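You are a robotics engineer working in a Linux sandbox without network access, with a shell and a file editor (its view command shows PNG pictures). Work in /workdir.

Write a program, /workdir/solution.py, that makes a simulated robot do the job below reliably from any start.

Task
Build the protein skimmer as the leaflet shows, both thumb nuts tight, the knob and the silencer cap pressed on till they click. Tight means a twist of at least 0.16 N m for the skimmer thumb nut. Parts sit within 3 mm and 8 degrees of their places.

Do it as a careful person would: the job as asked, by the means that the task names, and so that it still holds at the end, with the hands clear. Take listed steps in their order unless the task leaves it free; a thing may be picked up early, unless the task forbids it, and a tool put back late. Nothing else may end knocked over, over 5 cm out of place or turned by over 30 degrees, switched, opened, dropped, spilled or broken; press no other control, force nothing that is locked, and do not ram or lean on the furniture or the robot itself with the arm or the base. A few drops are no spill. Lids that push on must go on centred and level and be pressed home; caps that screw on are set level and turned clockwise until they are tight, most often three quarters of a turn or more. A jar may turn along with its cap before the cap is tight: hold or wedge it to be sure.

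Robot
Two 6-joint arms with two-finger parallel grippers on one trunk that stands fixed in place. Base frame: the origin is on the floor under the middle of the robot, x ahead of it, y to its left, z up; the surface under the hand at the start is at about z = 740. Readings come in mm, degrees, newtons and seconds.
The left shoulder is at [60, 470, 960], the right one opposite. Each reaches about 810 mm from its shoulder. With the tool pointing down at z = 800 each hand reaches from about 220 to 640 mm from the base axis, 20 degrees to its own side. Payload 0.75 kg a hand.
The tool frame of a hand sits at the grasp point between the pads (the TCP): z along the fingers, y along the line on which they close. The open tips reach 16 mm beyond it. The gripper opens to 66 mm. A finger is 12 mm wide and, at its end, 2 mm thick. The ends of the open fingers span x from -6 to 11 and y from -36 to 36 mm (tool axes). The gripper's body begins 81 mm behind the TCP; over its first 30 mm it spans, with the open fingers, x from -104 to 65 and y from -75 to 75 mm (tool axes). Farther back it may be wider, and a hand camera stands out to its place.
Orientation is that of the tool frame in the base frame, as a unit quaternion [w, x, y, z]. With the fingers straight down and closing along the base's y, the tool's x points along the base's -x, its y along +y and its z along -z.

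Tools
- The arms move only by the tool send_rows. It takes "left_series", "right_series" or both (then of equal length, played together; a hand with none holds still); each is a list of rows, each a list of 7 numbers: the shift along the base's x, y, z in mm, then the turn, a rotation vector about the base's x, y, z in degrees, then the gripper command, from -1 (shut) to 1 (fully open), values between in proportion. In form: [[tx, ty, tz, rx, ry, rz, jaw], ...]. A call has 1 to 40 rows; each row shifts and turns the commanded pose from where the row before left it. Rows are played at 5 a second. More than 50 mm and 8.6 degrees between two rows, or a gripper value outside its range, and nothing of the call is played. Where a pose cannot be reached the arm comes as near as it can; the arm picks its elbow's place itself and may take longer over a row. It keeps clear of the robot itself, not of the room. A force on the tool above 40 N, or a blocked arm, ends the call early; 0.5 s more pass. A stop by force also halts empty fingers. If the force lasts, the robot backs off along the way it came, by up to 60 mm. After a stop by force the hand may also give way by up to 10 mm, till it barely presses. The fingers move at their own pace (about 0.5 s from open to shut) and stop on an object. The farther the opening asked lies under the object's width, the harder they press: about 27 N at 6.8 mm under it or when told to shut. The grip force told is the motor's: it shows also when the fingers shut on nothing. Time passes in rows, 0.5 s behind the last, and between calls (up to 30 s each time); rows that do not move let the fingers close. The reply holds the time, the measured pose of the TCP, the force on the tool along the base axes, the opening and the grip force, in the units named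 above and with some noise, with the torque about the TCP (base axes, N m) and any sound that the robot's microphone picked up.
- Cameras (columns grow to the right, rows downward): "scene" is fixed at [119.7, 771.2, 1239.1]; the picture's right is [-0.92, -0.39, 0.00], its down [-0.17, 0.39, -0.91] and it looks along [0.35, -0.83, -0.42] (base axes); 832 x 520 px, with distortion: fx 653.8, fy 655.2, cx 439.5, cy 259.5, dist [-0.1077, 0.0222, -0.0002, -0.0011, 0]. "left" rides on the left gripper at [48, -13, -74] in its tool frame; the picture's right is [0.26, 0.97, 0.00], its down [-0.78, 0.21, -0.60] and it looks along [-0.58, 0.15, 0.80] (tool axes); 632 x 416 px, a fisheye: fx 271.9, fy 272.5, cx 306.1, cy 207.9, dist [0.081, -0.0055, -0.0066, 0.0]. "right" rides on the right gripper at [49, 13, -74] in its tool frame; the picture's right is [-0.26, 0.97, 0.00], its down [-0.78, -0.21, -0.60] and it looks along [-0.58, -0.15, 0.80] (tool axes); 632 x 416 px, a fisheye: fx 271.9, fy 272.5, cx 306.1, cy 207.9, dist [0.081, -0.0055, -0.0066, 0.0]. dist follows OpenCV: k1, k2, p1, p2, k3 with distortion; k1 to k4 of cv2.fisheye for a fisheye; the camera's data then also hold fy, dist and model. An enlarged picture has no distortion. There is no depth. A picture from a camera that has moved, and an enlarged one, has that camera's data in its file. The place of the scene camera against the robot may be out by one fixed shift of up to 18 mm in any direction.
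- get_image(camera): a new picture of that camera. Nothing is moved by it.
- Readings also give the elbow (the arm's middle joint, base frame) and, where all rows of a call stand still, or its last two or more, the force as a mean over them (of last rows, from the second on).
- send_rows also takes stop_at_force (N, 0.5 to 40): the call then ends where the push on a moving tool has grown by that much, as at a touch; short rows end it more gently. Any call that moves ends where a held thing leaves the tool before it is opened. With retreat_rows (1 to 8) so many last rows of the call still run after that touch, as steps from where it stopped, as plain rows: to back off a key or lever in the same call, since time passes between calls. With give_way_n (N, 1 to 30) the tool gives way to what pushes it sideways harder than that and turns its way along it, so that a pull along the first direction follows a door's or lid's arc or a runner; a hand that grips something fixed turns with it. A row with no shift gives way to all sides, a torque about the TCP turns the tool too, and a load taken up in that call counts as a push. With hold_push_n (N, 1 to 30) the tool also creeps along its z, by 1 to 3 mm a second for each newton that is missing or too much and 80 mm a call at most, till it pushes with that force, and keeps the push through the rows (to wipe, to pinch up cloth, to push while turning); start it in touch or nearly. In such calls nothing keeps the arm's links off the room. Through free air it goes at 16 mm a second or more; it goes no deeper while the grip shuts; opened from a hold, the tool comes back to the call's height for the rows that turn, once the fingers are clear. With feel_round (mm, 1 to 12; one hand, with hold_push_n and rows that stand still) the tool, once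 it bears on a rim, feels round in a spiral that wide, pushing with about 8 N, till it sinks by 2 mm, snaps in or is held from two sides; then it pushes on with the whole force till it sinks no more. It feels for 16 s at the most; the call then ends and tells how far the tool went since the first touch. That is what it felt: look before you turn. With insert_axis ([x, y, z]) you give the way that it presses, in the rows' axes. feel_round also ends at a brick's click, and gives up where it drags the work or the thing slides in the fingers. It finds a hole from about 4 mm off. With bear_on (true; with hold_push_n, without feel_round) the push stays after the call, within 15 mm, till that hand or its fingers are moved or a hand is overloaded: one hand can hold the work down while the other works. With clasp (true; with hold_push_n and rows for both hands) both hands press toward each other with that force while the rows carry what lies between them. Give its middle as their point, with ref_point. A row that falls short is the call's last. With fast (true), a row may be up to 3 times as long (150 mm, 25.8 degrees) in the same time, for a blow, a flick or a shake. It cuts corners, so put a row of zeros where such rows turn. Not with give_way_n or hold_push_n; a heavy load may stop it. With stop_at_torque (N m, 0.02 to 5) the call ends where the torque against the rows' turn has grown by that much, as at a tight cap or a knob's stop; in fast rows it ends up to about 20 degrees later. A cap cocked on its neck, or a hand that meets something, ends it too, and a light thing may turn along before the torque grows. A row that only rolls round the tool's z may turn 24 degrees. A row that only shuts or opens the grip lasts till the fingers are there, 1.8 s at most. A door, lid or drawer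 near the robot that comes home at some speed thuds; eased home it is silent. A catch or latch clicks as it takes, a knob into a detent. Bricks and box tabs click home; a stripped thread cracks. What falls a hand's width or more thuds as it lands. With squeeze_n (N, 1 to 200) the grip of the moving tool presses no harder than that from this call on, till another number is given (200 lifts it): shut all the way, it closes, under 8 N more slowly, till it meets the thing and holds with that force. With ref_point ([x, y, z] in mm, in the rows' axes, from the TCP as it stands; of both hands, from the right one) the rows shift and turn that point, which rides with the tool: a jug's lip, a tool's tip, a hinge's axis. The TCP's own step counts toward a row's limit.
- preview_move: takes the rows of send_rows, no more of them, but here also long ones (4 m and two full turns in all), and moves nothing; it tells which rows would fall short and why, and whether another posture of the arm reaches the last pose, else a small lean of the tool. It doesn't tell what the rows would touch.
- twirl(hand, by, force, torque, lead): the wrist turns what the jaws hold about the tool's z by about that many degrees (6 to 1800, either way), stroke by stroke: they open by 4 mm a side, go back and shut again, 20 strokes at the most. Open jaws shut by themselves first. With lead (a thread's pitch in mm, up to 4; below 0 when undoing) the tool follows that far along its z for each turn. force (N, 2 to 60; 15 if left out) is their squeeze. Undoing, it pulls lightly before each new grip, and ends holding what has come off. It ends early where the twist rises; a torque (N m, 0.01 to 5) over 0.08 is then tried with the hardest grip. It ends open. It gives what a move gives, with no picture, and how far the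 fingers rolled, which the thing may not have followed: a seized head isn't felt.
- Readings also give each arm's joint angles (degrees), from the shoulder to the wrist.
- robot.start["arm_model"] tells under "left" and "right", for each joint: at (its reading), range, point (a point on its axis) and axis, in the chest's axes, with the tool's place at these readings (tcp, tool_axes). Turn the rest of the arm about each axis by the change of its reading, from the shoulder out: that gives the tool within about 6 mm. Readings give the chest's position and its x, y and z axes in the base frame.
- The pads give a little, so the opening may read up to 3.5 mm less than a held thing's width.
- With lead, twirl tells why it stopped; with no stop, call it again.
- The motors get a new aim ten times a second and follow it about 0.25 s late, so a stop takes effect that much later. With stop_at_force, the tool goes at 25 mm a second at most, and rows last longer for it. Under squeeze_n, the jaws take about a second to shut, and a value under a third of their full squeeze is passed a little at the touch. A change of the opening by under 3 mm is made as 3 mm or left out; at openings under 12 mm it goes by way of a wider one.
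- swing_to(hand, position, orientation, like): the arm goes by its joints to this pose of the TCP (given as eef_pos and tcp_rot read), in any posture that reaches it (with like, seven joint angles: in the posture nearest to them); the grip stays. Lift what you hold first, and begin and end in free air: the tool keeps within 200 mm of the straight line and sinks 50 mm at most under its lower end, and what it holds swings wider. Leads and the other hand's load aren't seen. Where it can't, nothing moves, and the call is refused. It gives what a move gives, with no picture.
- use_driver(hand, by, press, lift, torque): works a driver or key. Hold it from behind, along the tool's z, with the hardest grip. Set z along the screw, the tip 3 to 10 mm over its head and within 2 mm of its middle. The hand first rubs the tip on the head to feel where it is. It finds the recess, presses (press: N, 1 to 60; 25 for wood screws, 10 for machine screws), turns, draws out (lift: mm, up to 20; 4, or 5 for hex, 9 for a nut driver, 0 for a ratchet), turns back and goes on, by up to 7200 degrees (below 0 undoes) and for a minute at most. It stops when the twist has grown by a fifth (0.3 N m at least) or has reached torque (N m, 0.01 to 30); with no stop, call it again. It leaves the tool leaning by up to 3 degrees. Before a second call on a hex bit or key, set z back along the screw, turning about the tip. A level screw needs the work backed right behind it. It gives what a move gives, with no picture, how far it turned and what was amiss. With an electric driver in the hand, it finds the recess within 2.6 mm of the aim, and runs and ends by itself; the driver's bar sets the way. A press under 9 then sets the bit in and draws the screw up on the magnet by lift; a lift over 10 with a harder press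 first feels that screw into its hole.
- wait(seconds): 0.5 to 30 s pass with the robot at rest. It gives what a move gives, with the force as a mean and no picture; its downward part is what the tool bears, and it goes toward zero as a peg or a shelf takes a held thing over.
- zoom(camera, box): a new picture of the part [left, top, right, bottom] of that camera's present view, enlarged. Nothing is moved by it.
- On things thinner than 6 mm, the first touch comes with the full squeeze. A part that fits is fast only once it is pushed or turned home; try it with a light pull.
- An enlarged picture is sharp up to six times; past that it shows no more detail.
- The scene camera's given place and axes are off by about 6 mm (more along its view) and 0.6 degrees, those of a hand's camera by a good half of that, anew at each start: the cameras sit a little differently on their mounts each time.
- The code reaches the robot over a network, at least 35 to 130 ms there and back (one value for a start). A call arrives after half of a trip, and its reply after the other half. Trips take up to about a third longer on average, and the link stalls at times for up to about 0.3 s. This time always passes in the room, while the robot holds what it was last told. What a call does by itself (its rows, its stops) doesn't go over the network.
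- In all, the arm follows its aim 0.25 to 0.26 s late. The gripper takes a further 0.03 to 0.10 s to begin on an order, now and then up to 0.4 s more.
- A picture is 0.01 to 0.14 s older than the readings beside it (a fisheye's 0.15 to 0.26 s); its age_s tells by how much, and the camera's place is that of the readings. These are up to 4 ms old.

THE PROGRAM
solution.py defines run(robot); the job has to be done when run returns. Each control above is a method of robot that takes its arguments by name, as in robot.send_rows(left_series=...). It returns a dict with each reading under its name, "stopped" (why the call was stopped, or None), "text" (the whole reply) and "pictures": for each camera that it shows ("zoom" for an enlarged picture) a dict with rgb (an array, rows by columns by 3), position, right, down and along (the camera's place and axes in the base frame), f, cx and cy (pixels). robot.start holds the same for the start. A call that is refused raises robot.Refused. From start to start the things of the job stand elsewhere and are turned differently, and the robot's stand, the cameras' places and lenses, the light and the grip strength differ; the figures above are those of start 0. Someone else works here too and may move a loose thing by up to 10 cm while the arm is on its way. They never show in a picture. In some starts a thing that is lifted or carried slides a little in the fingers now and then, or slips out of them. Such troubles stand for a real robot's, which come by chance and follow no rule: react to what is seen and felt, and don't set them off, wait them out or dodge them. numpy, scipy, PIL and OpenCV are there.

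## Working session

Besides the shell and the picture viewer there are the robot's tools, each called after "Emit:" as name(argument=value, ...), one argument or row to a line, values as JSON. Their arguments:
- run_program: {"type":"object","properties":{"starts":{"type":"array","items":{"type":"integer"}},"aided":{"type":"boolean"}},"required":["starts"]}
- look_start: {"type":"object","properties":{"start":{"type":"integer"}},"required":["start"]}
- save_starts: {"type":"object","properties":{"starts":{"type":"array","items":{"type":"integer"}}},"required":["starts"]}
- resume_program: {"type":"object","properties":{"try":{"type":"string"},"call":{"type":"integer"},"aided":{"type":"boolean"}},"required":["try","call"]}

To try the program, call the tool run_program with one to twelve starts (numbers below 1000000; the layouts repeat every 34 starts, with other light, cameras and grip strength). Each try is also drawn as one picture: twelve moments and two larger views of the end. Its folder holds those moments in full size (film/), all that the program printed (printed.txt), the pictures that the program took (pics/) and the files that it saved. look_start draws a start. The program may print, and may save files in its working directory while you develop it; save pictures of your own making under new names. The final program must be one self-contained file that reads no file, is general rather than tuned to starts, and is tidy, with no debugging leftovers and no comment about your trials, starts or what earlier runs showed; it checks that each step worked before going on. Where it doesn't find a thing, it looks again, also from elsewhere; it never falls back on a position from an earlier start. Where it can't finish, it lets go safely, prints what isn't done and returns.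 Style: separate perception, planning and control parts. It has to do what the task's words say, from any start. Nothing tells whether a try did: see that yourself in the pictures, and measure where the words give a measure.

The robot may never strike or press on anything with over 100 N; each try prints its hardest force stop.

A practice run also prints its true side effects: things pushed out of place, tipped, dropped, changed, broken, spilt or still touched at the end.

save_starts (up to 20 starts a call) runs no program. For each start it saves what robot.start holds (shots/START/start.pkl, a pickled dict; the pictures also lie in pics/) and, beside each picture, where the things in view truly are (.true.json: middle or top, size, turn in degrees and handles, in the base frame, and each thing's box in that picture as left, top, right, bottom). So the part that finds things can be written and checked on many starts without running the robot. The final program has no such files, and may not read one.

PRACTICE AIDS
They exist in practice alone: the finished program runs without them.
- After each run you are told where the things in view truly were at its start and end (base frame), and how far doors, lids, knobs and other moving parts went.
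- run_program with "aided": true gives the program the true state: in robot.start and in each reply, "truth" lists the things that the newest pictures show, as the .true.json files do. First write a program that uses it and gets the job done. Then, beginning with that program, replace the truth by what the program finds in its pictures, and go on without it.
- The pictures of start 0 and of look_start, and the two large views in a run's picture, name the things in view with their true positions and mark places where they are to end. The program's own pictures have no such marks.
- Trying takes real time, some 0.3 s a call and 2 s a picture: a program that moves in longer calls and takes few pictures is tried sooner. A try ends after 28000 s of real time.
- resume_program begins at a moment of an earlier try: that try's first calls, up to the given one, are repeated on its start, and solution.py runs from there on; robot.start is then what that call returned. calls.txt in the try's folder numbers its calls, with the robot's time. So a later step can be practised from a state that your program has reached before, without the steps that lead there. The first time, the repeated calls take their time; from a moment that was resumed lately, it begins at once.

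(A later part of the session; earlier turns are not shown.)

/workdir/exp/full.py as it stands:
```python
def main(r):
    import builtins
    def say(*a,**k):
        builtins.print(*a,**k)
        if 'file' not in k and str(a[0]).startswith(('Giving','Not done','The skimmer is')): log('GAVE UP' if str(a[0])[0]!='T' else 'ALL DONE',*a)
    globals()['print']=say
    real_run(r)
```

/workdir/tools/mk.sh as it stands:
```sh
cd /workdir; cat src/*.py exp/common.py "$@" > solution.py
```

Emit:
run_program(
  starts=[20,21,22,23,24,25,26,27,28,29,30,31],
  aided=false,
)

```text
start 20: the program ran to its end; ended at 2163 s after 1188 calls; force stops 0; side effects: none; picture: runs/043_start20/film.png
truly, at the start (base frame, mm): skimmer base middle [434.0, 5.0, 812.0], turned -95.0 degrees; large seal middle [330.0, 327.0, 759.0], turned -80.0 degrees; skimmer pump middle [423.0, 448.0, 768.0], turned 6.0 degrees; bubble plate middle [444.0, 221.0, 746.0], turned -81.0 degrees; body tube middle [531.0, 295.0, 795.0], turned 102.0 degrees; cone plate middle [575.0, 104.0, 765.0], turned 97.0 degrees; outlet pipe middle [606.0, -176.0, 823.0], turned -99.0 degrees; air pipe middle [598.0, -225.0, 820.0], turned -99.0 degrees; air silencer middle [466.0, -322.0, 758.0], turned 85.0 degrees; silencer foam middle [480.0, -207.0, 756.0], turned -96.0 degrees; neck tube middle [345.0, -243.0, 772.0], turned 25.0 degrees; small seal middle [344.0, 248.0, 759.0], turned -80.0 degrees; collection cup middle [420.0, -225.0, 770.0], turned -7.0 degrees; cup lid middle [313.0, -122.0, 753.0], turned 96.0 degrees; skimmer thumb nut middle [601.0, -77.0, 748.0], turned 86.0 degrees; skimmer thumb nut middle [328.0, 56.0, 748.0], turned -82.0 degrees
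truly, at the end (base frame, mm): skimmer base middle [334.0, 39.0, 812.0], turned -91.0 degrees; large seal middle [323.0, 40.0, 754.0], turned -51.0 degrees; skimmer pump middle [324.0, 39.0, 780.0], turned -109.0 degrees; bubble plate middle [324.0, 39.0, 798.0], turned -135.0 degrees; body tube middle [325.0, 39.0, 812.0], turned 65.0 degrees; cone plate middle [338.0, 39.0, 892.0], turned -91.0 degrees; outlet pipe middle [369.0, -7.0, 827.0], turned -58.0 degrees; air pipe middle [371.0, 84.0, 824.0], turned -51.0 degrees; air silencer middle [371.0, 83.0, 903.0], turned -178.0 degrees; silencer foam middle [371.0, 83.0, 917.0], turned 179.0 degrees; neck tube middle [325.0, 40.0, 935.0], turned 105.0 degrees; small seal middle [324.0, 41.0, 920.0], turned -104.0 degrees; collection cup middle [325.0, 40.0, 952.0], turned 67.0 degrees; cup lid middle [325.0, 40.0, 989.0], turned 51.0 degrees; skimmer thumb nut middle [326.0, 106.0, 884.0], turned 5.0 degrees; skimmer thumb nut middle [322.0, -26.0, 884.0], turned -172.0 degrees
the first nut is not where it was; looking again
The skimmer is built.

start 21: the program ran to its end; ended at 2089 s after 1189 calls; force stops 0; side effects: none; picture: runs/043_start21/film.png
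truly, at the start (base frame, mm): skimmer base middle [462.0, -97.0, 812.0], turned -89.0 degrees; large seal middle [314.0, 193.0, 759.0], turned -96.0 degrees; skimmer pump middle [411.0, 125.0, 768.0], turned -85.0 degrees; bubble plate middle [352.0, 317.0, 746.0], turned -17.0 degrees; body tube middle [457.0, 304.0, 795.0], turned -160.0 degrees; cone plate middle [532.0, 134.0, 765.0], turned -114.0 degrees; outlet pipe middle [590.0, -291.0, 823.0], turned -82.0 degrees; air pipe middle [596.0, -340.0, 820.0], turned -82.0 degrees; air silencer middle [346.0, -94.0, 758.0], turned -132.0 degrees; silencer foam middle [393.0, -466.0, 756.0], turned -19.0 degrees; neck tube middle [322.0, -388.0, 772.0], turned -26.0 degrees; small seal middle [306.0, 113.0, 759.0], turned -96.0 degrees; collection cup middle [305.0, -292.0, 770.0], turned -164.0 degrees; cup lid middle [423.0, -345.0, 753.0], turned 61.0 degrees; skimmer thumb nut middle [345.0, -26.0, 748.0], turned 70.0 degrees; skimmer thumb nut middle [368.0, -193.0, 748.0], turned -169.0 degrees
truly, at the end (base frame, mm): skimmer base middle [315.0, -39.0, 812.0], turned -91.0 degrees; large seal middle [305.0, -39.0, 754.0], turned -100.0 degrees; skimmer pump middle [304.0, -39.0, 780.0], turned -111.0 degrees; bubble plate middle [304.0, -39.0, 798.0], turned 71.0 degrees; body tube middle [305.0, -40.0, 812.0], turned 159.0 degrees; cone plate middle [318.0, -40.0, 892.0], turned -91.0 degrees; outlet pipe middle [350.0, -87.0, 827.0], turned -60.0 degrees; air pipe middle [351.0, 5.0, 825.0], turned -42.0 degrees; air silencer middle [351.0, 4.0, 903.0], turned -133.0 degrees; silencer foam middle [351.0, 3.0, 917.0], turned 125.0 degrees; neck tube middle [305.0, -40.0, 935.0], turned 13.0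 degrees; small seal middle [304.0, -40.0, 920.0], turned -120.0 degrees; collection cup middle [305.0, -40.0, 952.0], turned -90.0 degrees; cup lid middle [305.0, -40.0, 989.0], turned 55.0 degrees; skimmer thumb nut middle [306.0, 27.0, 884.0], turned 124.0 degrees; skimmer thumb nut middle [303.0, -105.0, 884.0], turned -162.0 degrees
The skimmer is built.

start 22: the program ran to its end; ended at 2332 s after 1322 calls; force stops 0; side effects: none; picture: runs/043_start22/film.png
truly, at the start (base frame, mm): skimmer base middle [491.0, -26.0, 812.0], turned 84.0 degrees; large seal middle [334.0, 227.0, 759.0], turned -99.0 degrees; skimmer pump middle [363.0, -44.0, 768.0], turned 113.0 degrees; bubble plate middle [451.0, 222.0, 746.0], turned -71.0 degrees; body tube middle [471.0, 336.0, 795.0], turned 173.0 degrees; cone plate middle [570.0, 194.0, 765.0], turned -77.0 degrees; outlet pipe middle [586.0, -207.0, 823.0], turned -65.0 degrees; air pipe middle [607.0, -252.0, 820.0], turned -65.0 degrees; air silencer middle [619.0, -105.0, 758.0], turned -113.0 degrees; silencer foam middle [308.0, -311.0, 756.0], turned -73.0 degrees; neck tube middle [473.0, -423.0, 772.0], turned 78.0 degrees; small seal middle [322.0, 148.0, 759.0], turned -99.0 degrees; collection cup middle [481.0, -280.0, 770.0], turned -36.0 degrees; cup lid middle [370.0, -242.0, 753.0], turned -72.0 degrees; skimmer thumb nut middle [355.0, 75.0, 748.0], turned -42.0 degrees; skimmer thumb nut middle [304.0, -20.0, 748.0], turned -22.0 degrees
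truly, at the end (base frame, mm): skimmer base middle [324.0, -1.0, 812.0], turned 90.0 degrees; large seal middle [334.0, -1.0, 754.0], turned -112.0 degrees; skimmer pump middle [333.0, 0.0, 780.0], turned 128.0 degrees; bubble plate middle [334.0, 0.0, 798.0], turned -85.0 degrees; body tube middle [334.0, 0.0, 812.0], turned -171.0 degrees; cone plate middle [320.0, 0.0, 892.0], turned 90.0 degrees; outlet pipe middle [287.0, 45.0, 827.0], turned -32.0 degrees; air pipe middle [287.0, -47.0, 825.0], turned 10.0 degrees; air silencer middle [286.0, -48.0, 903.0], turned -86.0 degrees; silencer foam middle [287.0, -48.0, 917.0], turned -42.0 degrees; neck tube middle [333.0, 0.0, 935.0], turned 133.0 degrees; small seal middle [333.0, 1.0, 920.0], turned -108.0 degrees; collection cup middle [333.0, 0.0, 952.0], turned -6.0 degrees; cup lid middle [333.0, 0.0, 989.0], turned -7.0 degrees; skimmer thumb nut middle [334.0, -67.0, 884.0], turned 98.0 degrees; skimmer thumb nut middle [333.0, 65.0, 884.0], turned 99.0 degrees
The skimmer is built.

start 23: the program ran to its end; ended at 1715 s after 1245 calls; force stops 0; side effects: none; picture: runs/043_start23/film.png
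truly, at the start (base frame, mm): skimmer base middle [512.0, 63.0, 812.0], turned -89.0 degrees; large seal middle [343.0, 185.0, 759.0], turned -99.0 degrees; skimmer pump middle [414.0, 323.0, 768.0], turned -126.0 degrees; bubble plate middle [627.0, 96.0, 746.0], turned -155.0 degrees; body tube middle [455.0, 418.0, 795.0], turned -158.0 degrees; cone plate middle [593.0, 335.0, 765.0], turned -88.0 degrees; outlet pipe middle [615.0, -174.0, 823.0], turned -69.0 degrees; air pipe middle [634.0, -221.0, 820.0], turned -69.0 degrees; air silencer middle [448.0, -149.0, 758.0], turned 94.0 degrees; silencer foam middle [458.0, 188.0, 756.0], turned 106.0 degrees; neck tube middle [348.0, -322.0, 772.0], turned 7.0 degrees; small seal middle [330.0, 106.0, 759.0], turned -99.0 degrees; collection cup middle [436.0, -233.0, 770.0], turned -22.0 degrees; cup lid middle [314.0, -185.0, 753.0], turned 124.0 degrees; skimmer thumb nut middle [384.0, -83.0, 748.0], turned 95.0 degrees; skimmer thumb nut middle [459.0, -94.0, 748.0], turned -126.0 degrees
truly, at the end (base frame, mm): skimmer base middle [329.0, -38.0, 812.0], turned -89.0 degrees; large seal middle [319.0, -38.0, 754.0], turned -99.0 degrees; skimmer pump middle [320.0, -38.0, 780.0], turned 150.0 degrees; bubble plate middle [320.0, -39.0, 798.0], turned -140.0 degrees; body tube middle [320.0, -37.0, 812.0], turned 153.0 degrees; cone plate middle [332.0, -37.0, 892.0], turned -89.0 degrees; outlet pipe middle [366.0, -83.0, 827.0], turned -49.0 degrees; air pipe middle [364.0, 9.0, 824.0], turned -45.0 degrees; air silencer middle [364.0, 9.0, 903.0], turned 71.0 degrees; silencer foam middle [364.0, 10.0, 917.0], turned 114.0 degrees; neck tube middle [318.0, -38.0, 935.0], turned 89.0 degrees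; small seal middle [318.0, -38.0, 920.0], turned -69.0 degrees; collection cup middle [319.0, -38.0, 952.0], turned 4.0 degrees; cup lid middle [319.0, -38.0, 989.0], turned 160.0 degrees; skimmer thumb nut middle [318.0, 28.0, 884.0], turned -180.0 degrees; skimmer thumb nut middle [320.0, -104.0, 884.0], turned -126.0 degrees
The skimmer is built.

start 24: the program ran to its end; ended at 2928 s after 2022 calls; force stops 1, the hardest at 40 N; side effects: sk head is still touched; picture: runs/043_start24/film.png
truly, at the start (base frame, mm): skimmer base middle [463.0, -44.0, 812.0], turned -92.0 degrees; large seal middle [373.0, 222.0, 759.0], turned -83.0 degrees; skimmer pump middle [585.0, -40.0, 768.0], turned -95.0 degrees; bubble plate middle [607.0, 122.0, 746.0], turned -85.0 degrees; body tube middle [389.0, 388.0, 795.0], turned -92.0 degrees; cone plate middle [545.0, 256.0, 765.0], turned 139.0 degrees; outlet pipe middle [674.0, -107.0, 823.0], turned -88.0 degrees; air pipe middle [676.0, -157.0, 820.0], turned -88.0 degrees; air silencer middle [464.0, -410.0, 758.0], turned 67.0 degrees; silencer foam middle [381.0, -193.0, 756.0], turned -54.0 degrees; neck tube middle [605.0, -155.0, 772.0], turned -106.0 degrees; small seal middle [382.0, 143.0, 759.0], turned -83.0 degrees; collection cup middle [549.0, -397.0, 770.0], turned -63.0 degrees; cup lid middle [523.0, -283.0, 753.0], turned -106.0 degrees; skimmer thumb nut middle [364.0, -101.0, 748.0], turned -127.0 degrees; skimmer thumb nut middle [371.0, -257.0, 748.0], turned 2.0 degrees
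truly, at the end (base frame, mm): skimmer base middle [250.0, 28.0, 794.0], turned 89.0 degrees; large seal middle [287.0, 28.0, 749.0], turned 135.0 degrees; skimmer pump middle [273.0, 28.0, 771.0], turned 48.0 degrees; bubble plate middle [264.0, 28.0, 786.0], turned 77.0 degrees; body tube middle [258.0, 28.0, 799.0], turned 48.0 degrees; cone plate middle [208.0, 27.0, 863.0], turned 90.0 degrees; outlet pipe middle [674.0, -107.0, 823.0], turned -88.0 degrees; air pipe middle [209.0, -19.0, 792.0], turned 15.0 degrees; air silencer middle [464.0, -410.0, 758.0], turned 67.0 degrees; silencer foam middle [381.0, -193.0, 756.0], turned -54.0 degrees; neck tube middle [605.0, -155.0, 772.0], turned -106.0 degrees; small seal middle [382.0, 143.0, 759.0], turned -83.0 degrees; collection cup middle [549.0, -397.0, 770.0], turned -63.0 degrees; cup lid middle [523.0, -283.0, 753.0], turned -106.0 degrees; skimmer thumb nut middle [223.0, -38.0, 861.0], turned 56.0 degrees; skimmer thumb nut middle [224.0, 94.0, 862.0], turned 142.0 degrees
the left arm finds no free way; looking again
not found: base; looking again
not found: base; looking again
not found: base, air pipe; looking again
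not found: base, air pipe; looking again
not found: base, air pipe; looking again
not found: base, air pipe; looking again
not found: base, air pipe; looking again
not found: base, air pipe; looking again
not found: base, air pipe; looking again
not found: base, air pipe; looking again
Giving up: the air pipe could not be put in its place
Not done: air pipe, outlet pipe, silencer, knob, foam, silencer cap, neck tube, small seal, collection cup, cup lid

start 25: the program ran to its end; ended at 1204 s after 590 calls; force stops 0; side effects: none; picture: runs/043_start25/film.png
truly, at the start (base frame, mm): skimmer base middle [465.0, 28.0, 812.0], turned 5.0 degrees; large seal middle [324.0, 280.0, 759.0], turned -100.0 degrees; skimmer pump middle [424.0, 162.0, 768.0], turned 6.0 degrees; bubble plate middle [497.0, 399.0, 746.0], turned -23.0 degrees; body tube middle [443.0, 251.0, 795.0], turned 40.0 degrees; cone plate middle [575.0, 251.0, 765.0], turned -90.0 degrees; outlet pipe middle [585.0, -150.0, 823.0], turned -83.0 degrees; air pipe middle [591.0, -200.0, 820.0], turned -83.0 degrees; air silencer middle [385.0, -336.0, 758.0], turned 102.0 degrees; silencer foam middle [644.0, 110.0, 756.0], turned 101.0 degrees; neck tube middle [681.0, -236.0, 772.0], turned 149.0 degrees; small seal middle [309.0, 201.0, 759.0], turned -100.0 degrees; collection cup middle [409.0, -171.0, 770.0], turned -25.0 degrees; cup lid middle [416.0, -425.0, 753.0], turned -135.0 degrees; skimmer thumb nut middle [592.0, 52.0, 748.0], turned -149.0 degrees; skimmer thumb nut middle [636.0, -47.0, 748.0], turned -89.0 degrees
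truly, at the end (base frame, mm): skimmer base middle [322.0, -3.0, 812.0], turned 89.0 degrees; large seal middle [332.0, -2.0, 755.0], turned -101.0 degrees; skimmer pump middle [333.0, -3.0, 780.0], turned -1.0 degrees; bubble plate middle [333.0, -3.0, 798.0], turned -70.0 degrees; body tube middle [333.0, -3.0, 812.0], turned -36.0 degrees; cone plate middle [319.0, -2.0, 892.0], turned 89.0 degrees; outlet pipe middle [585.0, -150.0, 823.0], turned -83.0 degrees; air pipe middle [591.0, -200.0, 820.0], turned -83.0 degrees; air silencer middle [385.0, -336.0, 758.0], turned 102.0 degrees; silencer foam middle [535.0, 380.0, 756.0], turned -154.0 degrees; neck tube middle [592.0, -362.0, 772.0], turned 139.0 degrees; small seal middle [309.0, 201.0, 759.0], turned -100.0 degrees; collection cup middle [409.0, -171.0, 770.0], turned -25.0 degrees; cup lid middle [416.0, -425.0, 753.0], turned -135.0 degrees; skimmer thumb nut middle [471.0, 239.0, 748.0], turned -44.0 degrees; skimmer thumb nut middle [636.0, -47.0, 748.0], turned -89.0 degrees
the silencer cap is not where it was; looking again
no hand could get at the first nut; looking again
no hand could get at the first nut; looking again
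no hand could get at the first nut; looking again
the right hand met something; looking again
no hand could get at the first nut; looking again
no hand could get at the first nut; looking again
no hand could get at the first nut; looking again
no hand could get at the first nut; looking again
no hand could get at the first nut; looking again
no hand could get at the first nut; looking again
no hand could get at the first nut; looking again
no hand could get at the first nut; looking again
no hand could get at the first nut; looking again
Giving up: the first nut could not be put in its place
Not done: first nut, second nut, air pipe, outlet pipe, silencer, knob, foam, silencer cap, neck tube, small seal, collection cup, cup lid

start 26: the program ran to its end; ended at 2240 s after 1267 calls; force stops 0; side effects: none; picture: runs/043_start26/film.png
truly, at the start (base frame, mm): skimmer base middle [557.0, -25.0, 812.0], turned 81.0 degrees; large seal middle [361.0, 221.0, 759.0], turned -91.0 degrees; skimmer pump middle [467.0, 128.0, 768.0], turned -22.0 degrees; bubble plate middle [451.0, 242.0, 746.0], turned -27.0 degrees; body tube middle [479.0, 421.0, 795.0], turned -108.0 degrees; cone plate middle [616.0, 204.0, 765.0], turned -103.0 degrees; outlet pipe middle [660.0, -169.0, 823.0], turned -89.0 degrees; air pipe middle [661.0, -219.0, 820.0], turned -89.0 degrees; air silencer middle [417.0, -374.0, 758.0], turned 172.0 degrees; silencer foam middle [364.0, -176.0, 756.0], turned 179.0 degrees; neck tube middle [429.0, -428.0, 772.0], turned 107.0 degrees; small seal middle [360.0, 141.0, 759.0], turned -91.0 degrees; collection cup middle [509.0, -324.0, 770.0], turned -81.0 degrees; cup lid middle [450.0, -200.0, 753.0], turned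 -43.0 degrees; skimmer thumb nut middle [571.0, -228.0, 748.0], turned 162.0 degrees; skimmer thumb nut middle [374.0, -121.0, 748.0], turned 7.0 degrees
truly, at the end (base frame, mm): skimmer base middle [382.0, 2.0, 812.0], turned 89.0 degrees; large seal middle [392.0, 2.0, 754.0], turned -94.0 degrees; skimmer pump middle [393.0, 2.0, 780.0], turned -79.0 degrees; bubble plate middle [393.0, 2.0, 798.0], turned -62.0 degrees; body tube middle [392.0, 2.0, 812.0], turned -158.0 degrees; cone plate middle [379.0, 2.0, 892.0], turned 90.0 degrees; outlet pipe middle [347.0, 48.0, 827.0], turned -58.0 degrees; air pipe middle [345.0, -44.0, 825.0], turned -69.0 degrees; air silencer middle [344.0, -45.0, 903.0], turned 169.0 degrees; silencer foam middle [344.0, -46.0, 917.0], turned -132.0 degrees; neck tube middle [391.0, 1.0, 935.0], turned 103.0 degrees; small seal middle [391.0, 1.0, 920.0], turned -39.0 degrees; collection cup middle [391.0, 1.0, 952.0], turned -6.0 degrees; cup lid middle [391.0, 1.0, 989.0], turned 37.0 degrees; skimmer thumb nut middle [393.0, 68.0, 884.0], turned -118.0 degrees; skimmer thumb nut middle [392.0, -64.0, 884.0], turned -49.0 degrees
The skimmer is built.

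start 27: the program ran to its end; ended at 792 s after 459 calls; force stops 0; side effects: sk seal is still touched; picture: runs/043_start27/film.png
truly, at the start (base frame, mm): skimmer base middle [488.0, -125.0, 812.0], turned -83.0 degrees; large seal middle [397.0, 146.0, 759.0], turned -107.0 degrees; skimmer pump middle [360.0, -208.0, 768.0], turned -65.0 degrees; bubble plate middle [655.0, -221.0, 746.0], turned -68.0 degrees; body tube middle [548.0, 299.0, 795.0], turned -166.0 degrees; cone plate middle [611.0, 127.0, 765.0], turned 34.0 degrees; outlet pipe middle [659.0, -333.0, 823.0], turned -101.0 degrees; air pipe middle [649.0, -382.0, 820.0], turned -101.0 degrees; air silencer middle [374.0, -286.0, 758.0], turned 117.0 degrees; silencer foam middle [504.0, 1.0, 756.0], turned -161.0 degrees; neck tube middle [560.0, -522.0, 772.0], turned -171.0 degrees; small seal middle [375.0, 69.0, 759.0], turned -107.0 degrees; collection cup middle [364.0, -410.0, 770.0], turned 114.0 degrees; cup lid middle [455.0, -284.0, 753.0], turned -87.0 degrees; skimmer thumb nut middle [352.0, -30.0, 748.0], turned 34.0 degrees; skimmer thumb nut middle [530.0, -268.0, 748.0], turned -36.0 degrees
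truly, at the end (base frame, mm): skimmer base middle [368.0, -52.0, 812.0], turned -125.0 degrees; large seal middle [252.0, -400.0, 1013.0], turned -137.0 degrees; skimmer pump middle [505.0, -371.0, 768.0], turned -89.0 degrees; bubble plate middle [655.0, -221.0, 746.0], turned -68.0 degrees; body tube middle [548.0, 299.0, 795.0], turned -166.0 degrees; cone plate middle [611.0, 127.0, 765.0], turned 34.0 degrees; outlet pipe middle [659.0, -333.0, 823.0], turned -101.0 degrees; air pipe middle [649.0, -382.0, 820.0], turned -101.0 degrees; air silencer middle [374.0, -286.0, 758.0], turned 117.0 degrees; silencer foam middle [504.0, 1.0, 756.0], turned -161.0 degrees; neck tube middle [560.0, -522.0, 772.0], turned -171.0 degrees; small seal middle [384.0, 85.0, 759.0], turned -105.0 degrees; collection cup middle [364.0, -410.0, 770.0], turned 114.0 degrees; cup lid middle [455.0, -284.0, 753.0], turned -87.0 degrees; skimmer thumb nut middle [458.0, 266.0, 748.0], turned 68.0 degrees; skimmer thumb nut middle [530.0, -268.0, 748.0], turned -36.0 degrees
the base is not seen where it should be; looking again
the right hand met something; looking again
the right hand met something; looking again
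the right hand met something; looking again
the right hand met something; looking again
the right hand met something; looking again
the right hand met something; looking again
the right hand met something; looking again
the right hand met something; looking again
the right hand met something; looking again
the right hand met something; looking again
Giving up: the large seal could not be put in its place
there is no free place for the large seal
Not done: large seal, pump, bubble plate, body tube, cone plate, first nut, second nut, air pipe, outlet pipe, silencer, knob, foam, silencer cap, neck tube, small seal, collection cup, cup lid

start 28: the program ran to its end; ended at 1763 s after 1233 calls; force stops 0; side effects: none; picture: runs/043_start28/film.png
truly, at the start (base frame, mm): skimmer base middle [460.0, 20.0, 812.0], turned -90.0 degrees; large seal middle [316.0, 265.0, 759.0], turned -85.0 degrees; skimmer pump middle [639.0, 19.0, 768.0], turned -178.0 degrees; bubble plate middle [359.0, 379.0, 746.0], turned 114.0 degrees; body tube middle [534.0, 396.0, 795.0], turned 98.0 degrees; cone plate middle [468.0, 240.0, 765.0], turned 112.0 degrees; outlet pipe middle [587.0, -170.0, 823.0], turned -100.0 degrees; air pipe middle [579.0, -219.0, 820.0], turned -100.0 degrees; air silencer middle [569.0, 45.0, 758.0], turned -153.0 degrees; silencer foam middle [373.0, -117.0, 756.0], turned 145.0 degrees; neck tube middle [322.0, -270.0, 772.0], turned 124.0 degrees; small seal middle [323.0, 185.0, 759.0], turned -85.0 degrees; collection cup middle [402.0, -351.0, 770.0], turned -89.0 degrees; cup lid middle [299.0, -159.0, 753.0], turned -91.0 degrees; skimmer thumb nut middle [343.0, 89.0, 748.0], turned 157.0 degrees; skimmer thumb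 nut middle [493.0, -201.0, 748.0], turned 24.0 degrees
truly, at the end (base frame, mm): skimmer base middle [330.0, 18.0, 812.0], turned -93.0 degrees; large seal middle [320.0, 18.0, 754.0], turned -52.0 degrees; skimmer pump middle [320.0, 18.0, 780.0], turned -124.0 degrees; bubble plate middle [319.0, 18.0, 798.0], turned 68.0 degrees; body tube middle [320.0, 18.0, 812.0], turned 46.0 degrees; cone plate middle [333.0, 18.0, 892.0], turned -93.0 degrees; outlet pipe middle [364.0, -30.0, 827.0], turned -64.0 degrees; air pipe middle [369.0, 62.0, 825.0], turned -58.0 degrees; air silencer middle [368.0, 63.0, 903.0], turned -165.0 degrees; silencer foam middle [368.0, 63.0, 917.0], turned 58.0 degrees; neck tube middle [320.0, 19.0, 935.0], turned -154.0 degrees; small seal middle [320.0, 19.0, 920.0], turned -55.0 degrees; collection cup middle [320.0, 19.0, 952.0], turned 10.0 degrees; cup lid middle [320.0, 19.0, 989.0], turned -22.0 degrees; skimmer thumb nut middle [317.0, -48.0, 884.0], turned 147.0 degrees; skimmer thumb nut middle [323.0, 84.0, 884.0], turned -163.0 degrees
The skimmer is built.

start 29: the program did not end by itself; ended at 110 s after 88 calls; force stops 0; side effects: none; picture: runs/043_start29/film.png
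truly, at the start (base frame, mm): skimmer base middle [440.0, 41.0, 812.0], turned -102.0 degrees; large seal middle [323.0, 320.0, 759.0], turned -87.0 degrees; skimmer pump middle [582.0, -31.0, 768.0], turned 95.0 degrees; bubble plate middle [594.0, 160.0, 746.0], turned 73.0 degrees; body tube middle [569.0, 473.0, 795.0], turned 77.0 degrees; cone plate middle [579.0, 341.0, 765.0], turned 20.0 degrees; outlet pipe middle [580.0, -147.0, 823.0], turned -90.0 degrees; air pipe middle [580.0, -197.0, 820.0], turned -90.0 degrees; air silencer middle [495.0, -208.0, 758.0], turned 49.0 degrees; silencer foam middle [320.0, 42.0, 756.0], turned 104.0 degrees; neck tube middle [344.0, -125.0, 772.0], turned 154.0 degrees; small seal middle [328.0, 240.0, 759.0], turned -87.0 degrees; collection cup middle [332.0, -378.0, 770.0], turned -65.0 degrees; cup lid middle [374.0, -239.0, 753.0], turned -94.0 degrees; skimmer thumb nut middle [412.0, -137.0, 748.0], turned -138.0 degrees; skimmer thumb nut middle [493.0, 231.0, 748.0], turned -111.0 degrees
truly, at the end (base frame, mm): skimmer base middle [440.0, 41.0, 812.0], turned -102.0 degrees; large seal middle [323.0, 320.0, 759.0], turned -87.0 degrees; skimmer pump middle [582.0, -31.0, 768.0], turned 95.0 degrees; bubble plate middle [594.0, 160.0, 746.0], turned 73.0 degrees; body tube middle [569.0, 473.0, 795.0], turned 77.0 degrees; cone plate middle [579.0, 341.0, 765.0], turned 20.0 degrees; outlet pipe middle [580.0, -147.0, 823.0], turned -90.0 degrees; air pipe middle [580.0, -197.0, 820.0], turned -90.0 degrees; air silencer middle [495.0, -208.0, 758.0], turned 49.0 degrees; silencer foam middle [320.0, 42.0, 756.0], turned 104.0 degrees; neck tube middle [344.0, -125.0, 772.0], turned 154.0 degrees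; small seal middle [328.0, 240.0, 759.0], turned -87.0 degrees; collection cup middle [332.0, -378.0, 770.0], turned -65.0 degrees; cup lid middle [374.0, -239.0, 753.0], turned -94.0 degrees; skimmer thumb nut middle [412.0, -137.0, 748.0], turned -138.0 degrees; skimmer thumb nut middle [493.0, 231.0, 748.0], turned -111.0 degrees

start 30: the program ran to its end; ended at 1802 s after 1185 calls; force stops 0; side effects: none; picture: runs/043_start30/film.png
truly, at the start (base frame, mm): skimmer base middle [457.0, 3.0, 812.0], turned -76.0 degrees; large seal middle [326.0, 280.0, 759.0], turned -82.0 degrees; skimmer pump middle [358.0, 411.0, 768.0], turned -30.0 degrees; bubble plate middle [593.0, 12.0, 746.0], turned 50.0 degrees; body tube middle [552.0, 450.0, 795.0], turned -86.0 degrees; cone plate middle [583.0, 274.0, 765.0], turned -88.0 degrees; outlet pipe middle [577.0, -164.0, 823.0], turned -88.0 degrees; air pipe middle [579.0, -214.0, 820.0], turned -88.0 degrees; air silencer middle [551.0, -284.0, 766.0], turned 26.0 degrees; silencer foam middle [440.0, 218.0, 756.0], turned -178.0 degrees; neck tube middle [394.0, -194.0, 772.0], turned -77.0 degrees; small seal middle [337.0, 201.0, 759.0], turned -82.0 degrees; collection cup middle [305.0, -219.0, 770.0], turned 0.0 degrees; cup lid middle [410.0, -386.0, 753.0], turned 101.0 degrees; skimmer thumb nut middle [431.0, 305.0, 748.0], turned 178.0 degrees; skimmer thumb nut middle [342.0, 53.0, 748.0], turned -70.0 degrees
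truly, at the end (base frame, mm): skimmer base middle [323.0, 17.0, 812.0], turned -91.0 degrees; large seal middle [313.0, 17.0, 754.0], turned -51.0 degrees; skimmer pump middle [314.0, 16.0, 780.0], turned -16.0 degrees; bubble plate middle [314.0, 16.0, 798.0], turned 104.0 degrees; body tube middle [314.0, 17.0, 812.0], turned -146.0 degrees; cone plate middle [326.0, 17.0, 892.0], turned -91.0 degrees; outlet pipe middle [358.0, -30.0, 827.0], turned -60.0 degrees; air pipe middle [360.0, 62.0, 825.0], turned -58.0 degrees; air silencer middle [359.0, 63.0, 903.0], turned 40.0 degrees; silencer foam middle [359.0, 63.0, 917.0], turned 154.0 degrees; neck tube middle [313.0, 17.0, 935.0], turned -72.0 degrees; small seal middle [313.0, 17.0, 920.0], turned -167.0 degrees; collection cup middle [313.0, 17.0, 952.0], turned -40.0 degrees; cup lid middle [313.0, 16.0, 989.0], turned -139.0 degrees; skimmer thumb nut middle [315.0, 83.0, 884.0], turned 148.0 degrees; skimmer thumb nut middle [312.0, -49.0, 884.0], turned -139.0 degrees
The skimmer is built.

start 31: the program ran to its end; ended at 1903 s after 1296 calls; force stops 0; side effects: none; picture: runs/043_start31/film.png
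truly, at the start (base frame, mm): skimmer base middle [489.0, -36.0, 812.0], turned -103.0 degrees; large seal middle [481.0, 237.0, 759.0], turned -96.0 degrees; skimmer pump middle [672.0, 64.0, 768.0], turned -1.0 degrees; bubble plate middle [353.0, -93.0, 746.0], turned 121.0 degrees; body tube middle [597.0, 409.0, 795.0], turned -141.0 degrees; cone plate middle [617.0, 206.0, 765.0], turned 92.0 degrees; outlet pipe middle [667.0, -181.0, 823.0], turned -97.0 degrees; air pipe middle [661.0, -230.0, 820.0], turned -97.0 degrees; air silencer middle [571.0, -235.0, 758.0], turned 174.0 degrees; silencer foam middle [421.0, -192.0, 756.0], turned -147.0 degrees; neck tube middle [722.0, -361.0, 772.0], turned 82.0 degrees; small seal middle [473.0, 158.0, 759.0], turned -96.0 degrees; collection cup middle [479.0, -338.0, 770.0], turned -88.0 degrees; cup lid middle [393.0, -325.0, 753.0], turned 2.0 degrees; skimmer thumb nut middle [349.0, -2.0, 748.0], turned -7.0 degrees; skimmer thumb nut middle [636.0, -46.0, 748.0], turned -140.0 degrees
truly, at the end (base frame, mm): skimmer base middle [374.0, -2.0, 812.0], turned -91.0 degrees; large seal middle [364.0, -2.0, 754.0], turned -101.0 degrees; skimmer pump middle [364.0, -3.0, 780.0], turned 41.0 degrees; bubble plate middle [364.0, -3.0, 798.0], turned 142.0 degrees; body tube middle [364.0, -2.0, 812.0], turned 168.0 degrees; cone plate middle [377.0, -3.0, 892.0], turned -92.0 degrees; outlet pipe middle [409.0, -49.0, 827.0], turned -87.0 degrees; air pipe middle [411.0, 42.0, 825.0], turned -60.0 degrees; air silencer middle [411.0, 40.0, 903.0], turned -144.0 degrees; silencer foam middle [412.0, 39.0, 917.0], turned -86.0 degrees; neck tube middle [364.0, -3.0, 935.0], turned 129.0 degrees; small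 seal middle [364.0, -3.0, 920.0], turned -135.0 degrees; collection cup middle [365.0, -2.0, 952.0], turned -21.0 degrees; cup lid middle [364.0, -3.0, 989.0], turned 97.0 degrees; skimmer thumb nut middle [366.0, 64.0, 884.0], turned 6.0 degrees; skimmer thumb nut middle [362.0, -68.0, 884.0], turned 55.0 degrees
the second nut is not where it was; looking again
stopped in row 4 (right hand): the held thing left the tool; the commanded pose is now the measured one; looking again
stopped in row 1 (right hand): the held thing left the tool; the commanded pose is now the measured one; looking again
the collection cup is not seen where it should be; looking again
The skimmer is built.
```

```bash
cd /workdir
ls runs/043_start29 runs/043_start24; cat runs/043_start29/printed.txt | tail; tail -5 runs/043_start29/calls.txt; free -m; ls -la --time-style=full-iso runs/043_start*/calls.txt runs/043_start*/solution.py | awk '{print $6,$7,$9}' | head -30; ls runs/043_start29/pics | wc -l;  ls runs/043_start29/pics | tail -4; tail -12 runs/043_start28/calls.txt | head -3; sed -n 84,98p runs/043_start28/calls.txt
```

```text
runs/043_start24:
calls.txt
film
film.png
pics
printed.txt
solution.py

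runs/043_start29:
calls.txt
film
film.png
pics
printed.txt
solution.py
84 106.4 s wait
85 106.5 s zoom
86 108.5 s send_rows
87 109.5 s wait
88 109.5 s zoom
               total        used        free      shared  buff/cache   available
Mem:            3984         272        3779          13         112        3711
Swap:              0           0           0
1970-01-01 00:00:00.000000000 runs/043_start20/calls.txt
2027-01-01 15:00:01.897397203 runs/043_start20/solution.py
1970-01-01 00:00:00.000000000 runs/043_start21/calls.txt
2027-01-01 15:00:02.334025117 runs/043_start21/solution.py
1970-01-01 00:00:00.000000000 runs/043_start22/calls.txt
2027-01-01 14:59:44.193571008 runs/043_start22/solution.py
1970-01-01 00:00:00.000000000 runs/043_start23/calls.txt
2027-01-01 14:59:44.170568839 runs/043_start23/solution.py
1970-01-01 00:00:00.000000000 runs/043_start24/calls.txt
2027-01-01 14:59:44.173639869 runs/043_start24/solution.py
1970-01-01 00:00:00.000000000 runs/043_start25/calls.txt
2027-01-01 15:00:01.895365663 runs/043_start25/solution.py
1970-01-01 00:00:00.000000000 runs/043_start26/calls.txt
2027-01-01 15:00:01.920692082 runs/043_start26/solution.py
1970-01-01 00:00:00.000000000 runs/043_start27/calls.txt
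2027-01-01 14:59:44.176080619 runs/043_start27/solution.py
1970-01-01 00:00:00.000000000 runs/043_start28/calls.txt
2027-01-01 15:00:20.269147528 runs/043_start28/solution.py
1970-01-01 00:00:00.000000000 runs/043_start29/calls.txt
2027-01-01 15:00:22.719712952 runs/043_start29/solution.py
1970-01-01 00:00:00.000000000 runs/043_start30/calls.txt
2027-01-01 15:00:22.720793112 runs/043_start30/solution.py
1970-01-01 00:00:00.000000000 runs/043_start31/calls.txt
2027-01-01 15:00:22.717528222 runs/043_start31/solution.py
62
103_zoom.json
103_zoom.png
106_zoom.json
106_zoom.png
1222 1745.8 s zoom
1223 1750.0 s send_rows
1224 1753.0 s send_rows
84 107.0 s wait
85 107.0 s zoom
86 108.8 s send_rows
87 109.9 s wait
88 109.9 s zoom
89 111.9 s send_rows
90 113.0 s wait
91 113.0 s zoom
92 145.2 s send_rows
93 146.3 s wait
94 146.3 s zoom
95 147.7 s send_rows
96 148.6 s send_rows
97 149.6 s send_rows
98 151.1 s send_rows
```

View /workdir/runs/043_start24/film.png

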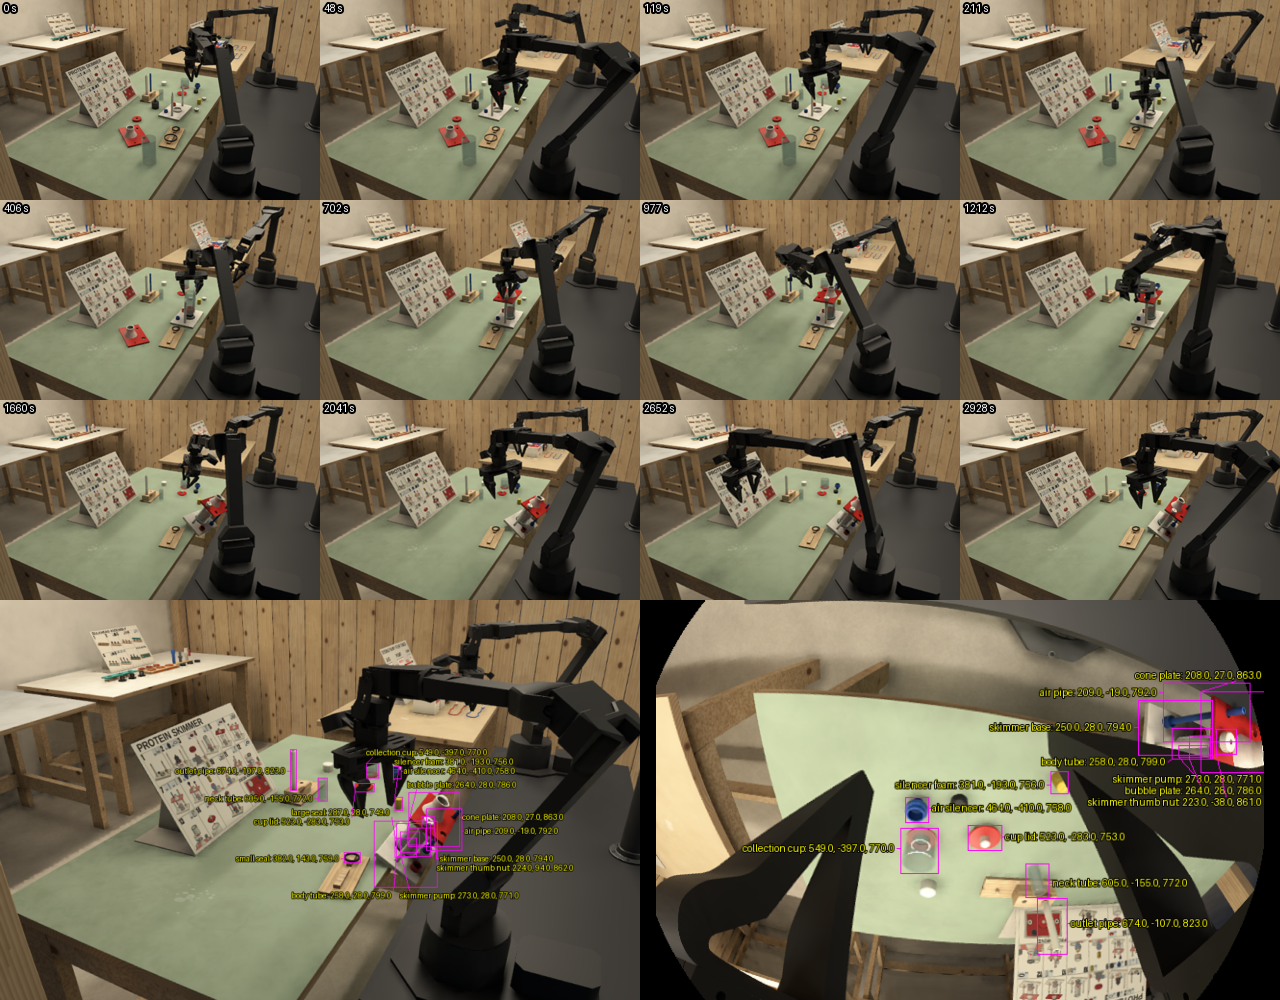

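View /workdir/runs/043_start25/film.png

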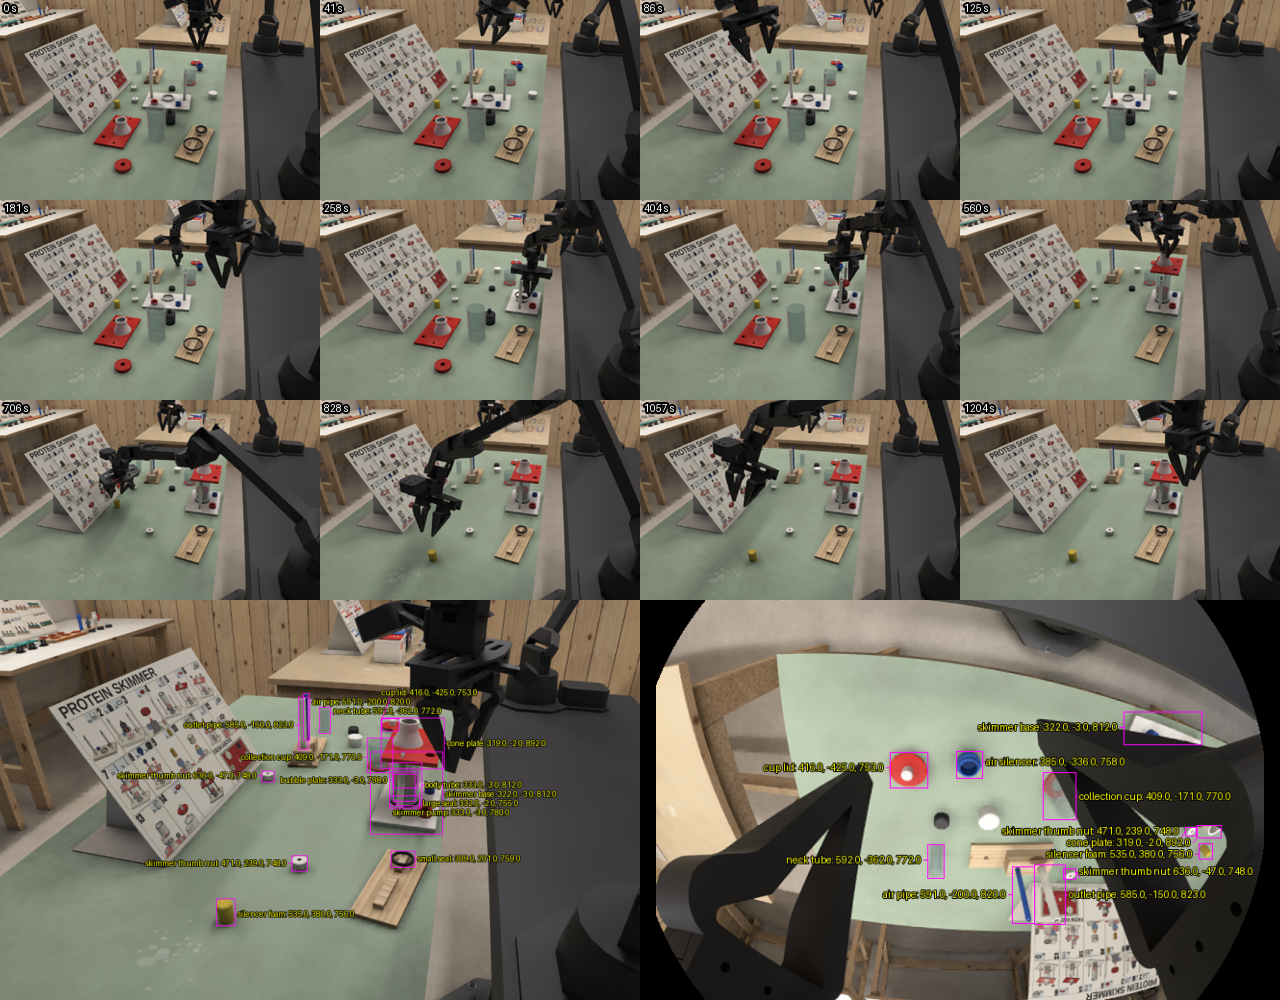

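View /workdir/runs/043_start27/film.png

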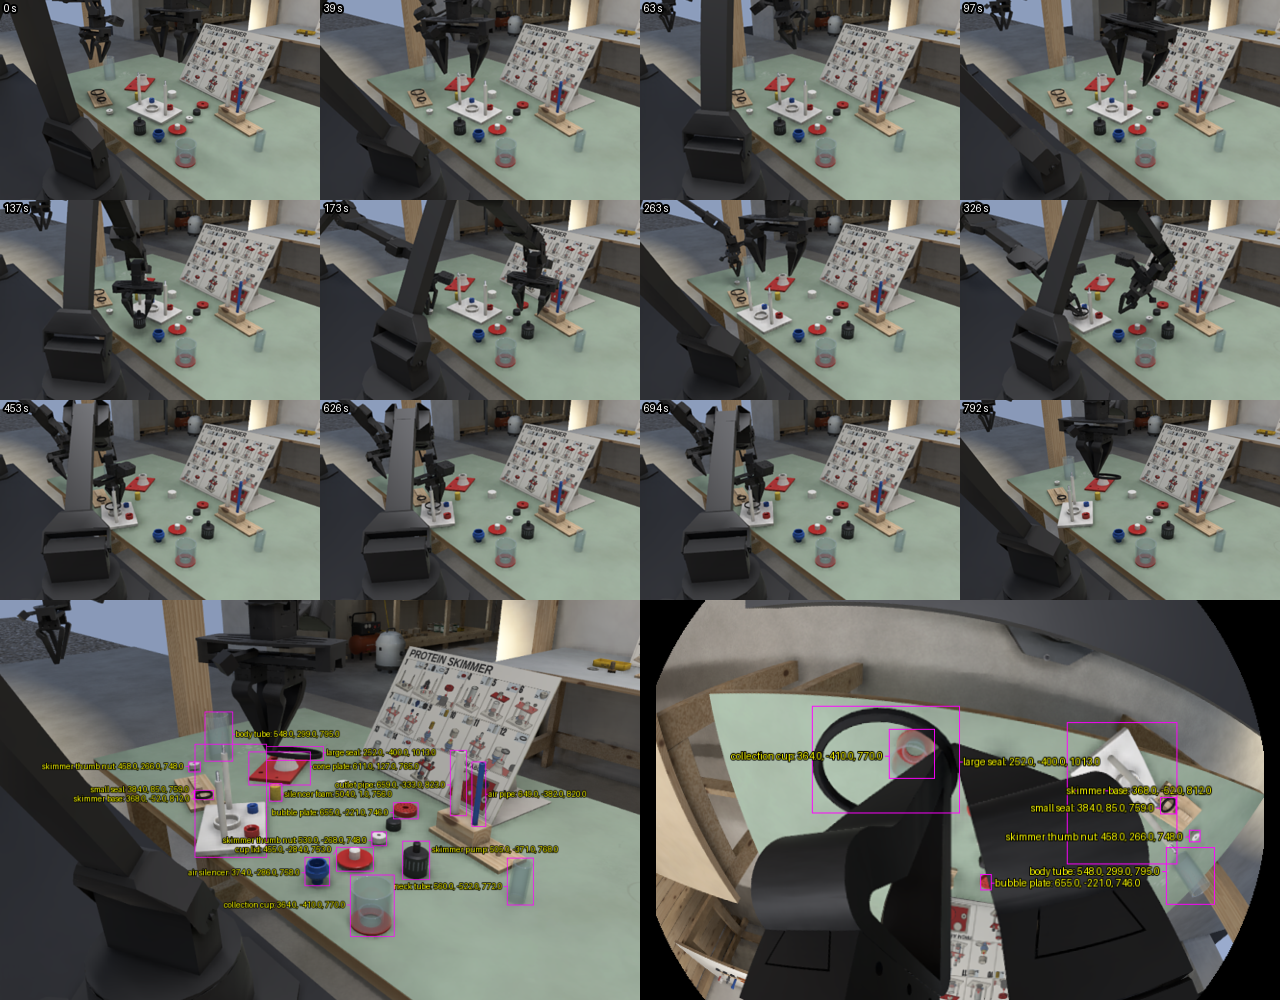

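```bash
cd /workdir
cat tools/dry.py; ls shots; sh tools/mk.sh exp/full.py
```

```text
"""dry run of the whole Job with ideal arms and eyes: dry.py [m|sN] K..  (m = mirrored, sN = shuffled with seed N)"""
from lib import *
import lib, io, contextlib
G=vars(lib)
def surveyed(k):
    for d in sorted(glob.glob('/workdir/runs/*_start*'))[::-1]:
        if int(d.split('start')[1])%34==k and os.path.exists(d+'/dbg.txt'):
            for l in open(d+'/dbg.txt'):
                if 'CHECKPOINT surveyed' in l and os.path.exists(d+'/ck_%s.pkl'%l.split()[0]): return d.split('/')[-1],int(l.split()[0])
class Fake:
    start=None; n=0
    class Refused(Exception): pass
def follow(a,path,push=0.0,**k):
    for q in path:
        if np.any(np.abs(q)>JOINT_ENDS+1e-6): OUT.append('!END')
    a.push=push
    if len(path): a.joints.read=path[-1]-a.joints.offsets; a.joints.correct()
    if push>=25: a.clicks+=1
    a.torque=np.array([0,0,0.3*(push==3)])
    if 'stop_at_torque' in k: raise Stopped('torque')
def grip(a,o): a.opening=a.width=o
def close_on(h,a,t): a.opening=0; a.width=GRIPS[t.kind].width
def sink(h,a,T,least,most,near=0.7): a.move(T,10,push=least); a.push=0
Hands.sink=sink; Arm.follow=follow; Arm.grip=grip; Hands.close_on=close_on; Arm.anchor=lambda a:None
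World.look=lambda w,c,*t,**k:list(t)
def recover(J,*a):
    if sum(o.startswith('TROUBLE') for o in OUT)>2: raise RuntimeError('recover')
Job.recover=recover
OUT=[]
def log(*a):
    a=[str(x) for x in a]
    if a[0]=='pick': OUT.append('%s:%s%s/%s'%(a[1].replace('silencer ','')[:4],a[2][0].upper(),a[3].split()[1],a[3].split()[3]))
    elif a[0]=='push' and a[3]!='lean 0' and a[3]!='lean -0': OUT.append('(%s)'%a[3][5:])
    elif a[0] in('TROUBLE','place','  in fit:'): OUT.append(' '.join(a[:3]))
G['log']=log; G['checkpoint']=lambda *a:None
screw0=Hands.screw
def screw(h,step): h.world.things[step.part].frame.local=pose(step.seat); screw0(h,step)
Hands.screw=screw
watch0=Hands.watch
def watch(h,*a):
    c=watch0(h,*a)
    if len(c)<2: OUT.append('!V')
    return c
Hands.watch=watch
def world(k,mode):
    r=Fake(); w=restore(r,*surveyed(k)); S=w.things; rng=np.random.default_rng([k,int(mode[1:] or 0)])
    for a in w.arms: a.joints.correct()
    free=[t for t in S.values() if t.frame.parent is None]
    if mode[0]=='m' or mode[0]=='s' and rng.uniform()<.5:
        for t in free: t.frame.local=pose(t.T[:3,3]*[1,-1,1],rot_z(-yaw_of(t.T)+math.pi*(t.kind in('base','cone plate'))))
    if mode[0]=='s':
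        for names in(('first nut','second nut','knob','foam','neck tube'),('pump','silencer','silencer cap'),('bubble plate','body tube','collection cup','cup lid')):
            for n,T in zip(names,rng.permutation([S[n].T for n in names])): S[n].frame.local=T
    return w
def go(k,mode):
    OUT.clear(); w=world(k,mode); J=Job(w); t0=time.time(); ok='ok'
    try:
        with contextlib.redirect_stdout(io.StringIO()):
            J.make_room(); J.build(LEAFLET); J.scout.inspect(); J.park()
    except (RuntimeError,Trouble) as e: ok='FAIL %s'%e
    print(k,mode,ok,'%.0fs'%(time.time()-t0),' '.join(o for o in OUT if os.environ.get('V') or ':' not in o or float(o.split('/')[-1])>8 or sum(p[:4]==o[:4] for p in OUT)>1),flush=True)
if __name__=='__main__':
    mode='p'
    for k in sys.argv[1:]:
        if k.isdigit(): go(int(k),mode)
        else: mode=k
0
1
10
11
12
13
14
15
16
17
18
19
2
3
34
35
36
37
38
39
4
40
41
42
43
44
45
46
47
48
49
5
50
51
52
53
6
68
69
7
70
71
72
73
74
75
76
77
78
79
8
80
81
82
83
84
85
86
87
9
```

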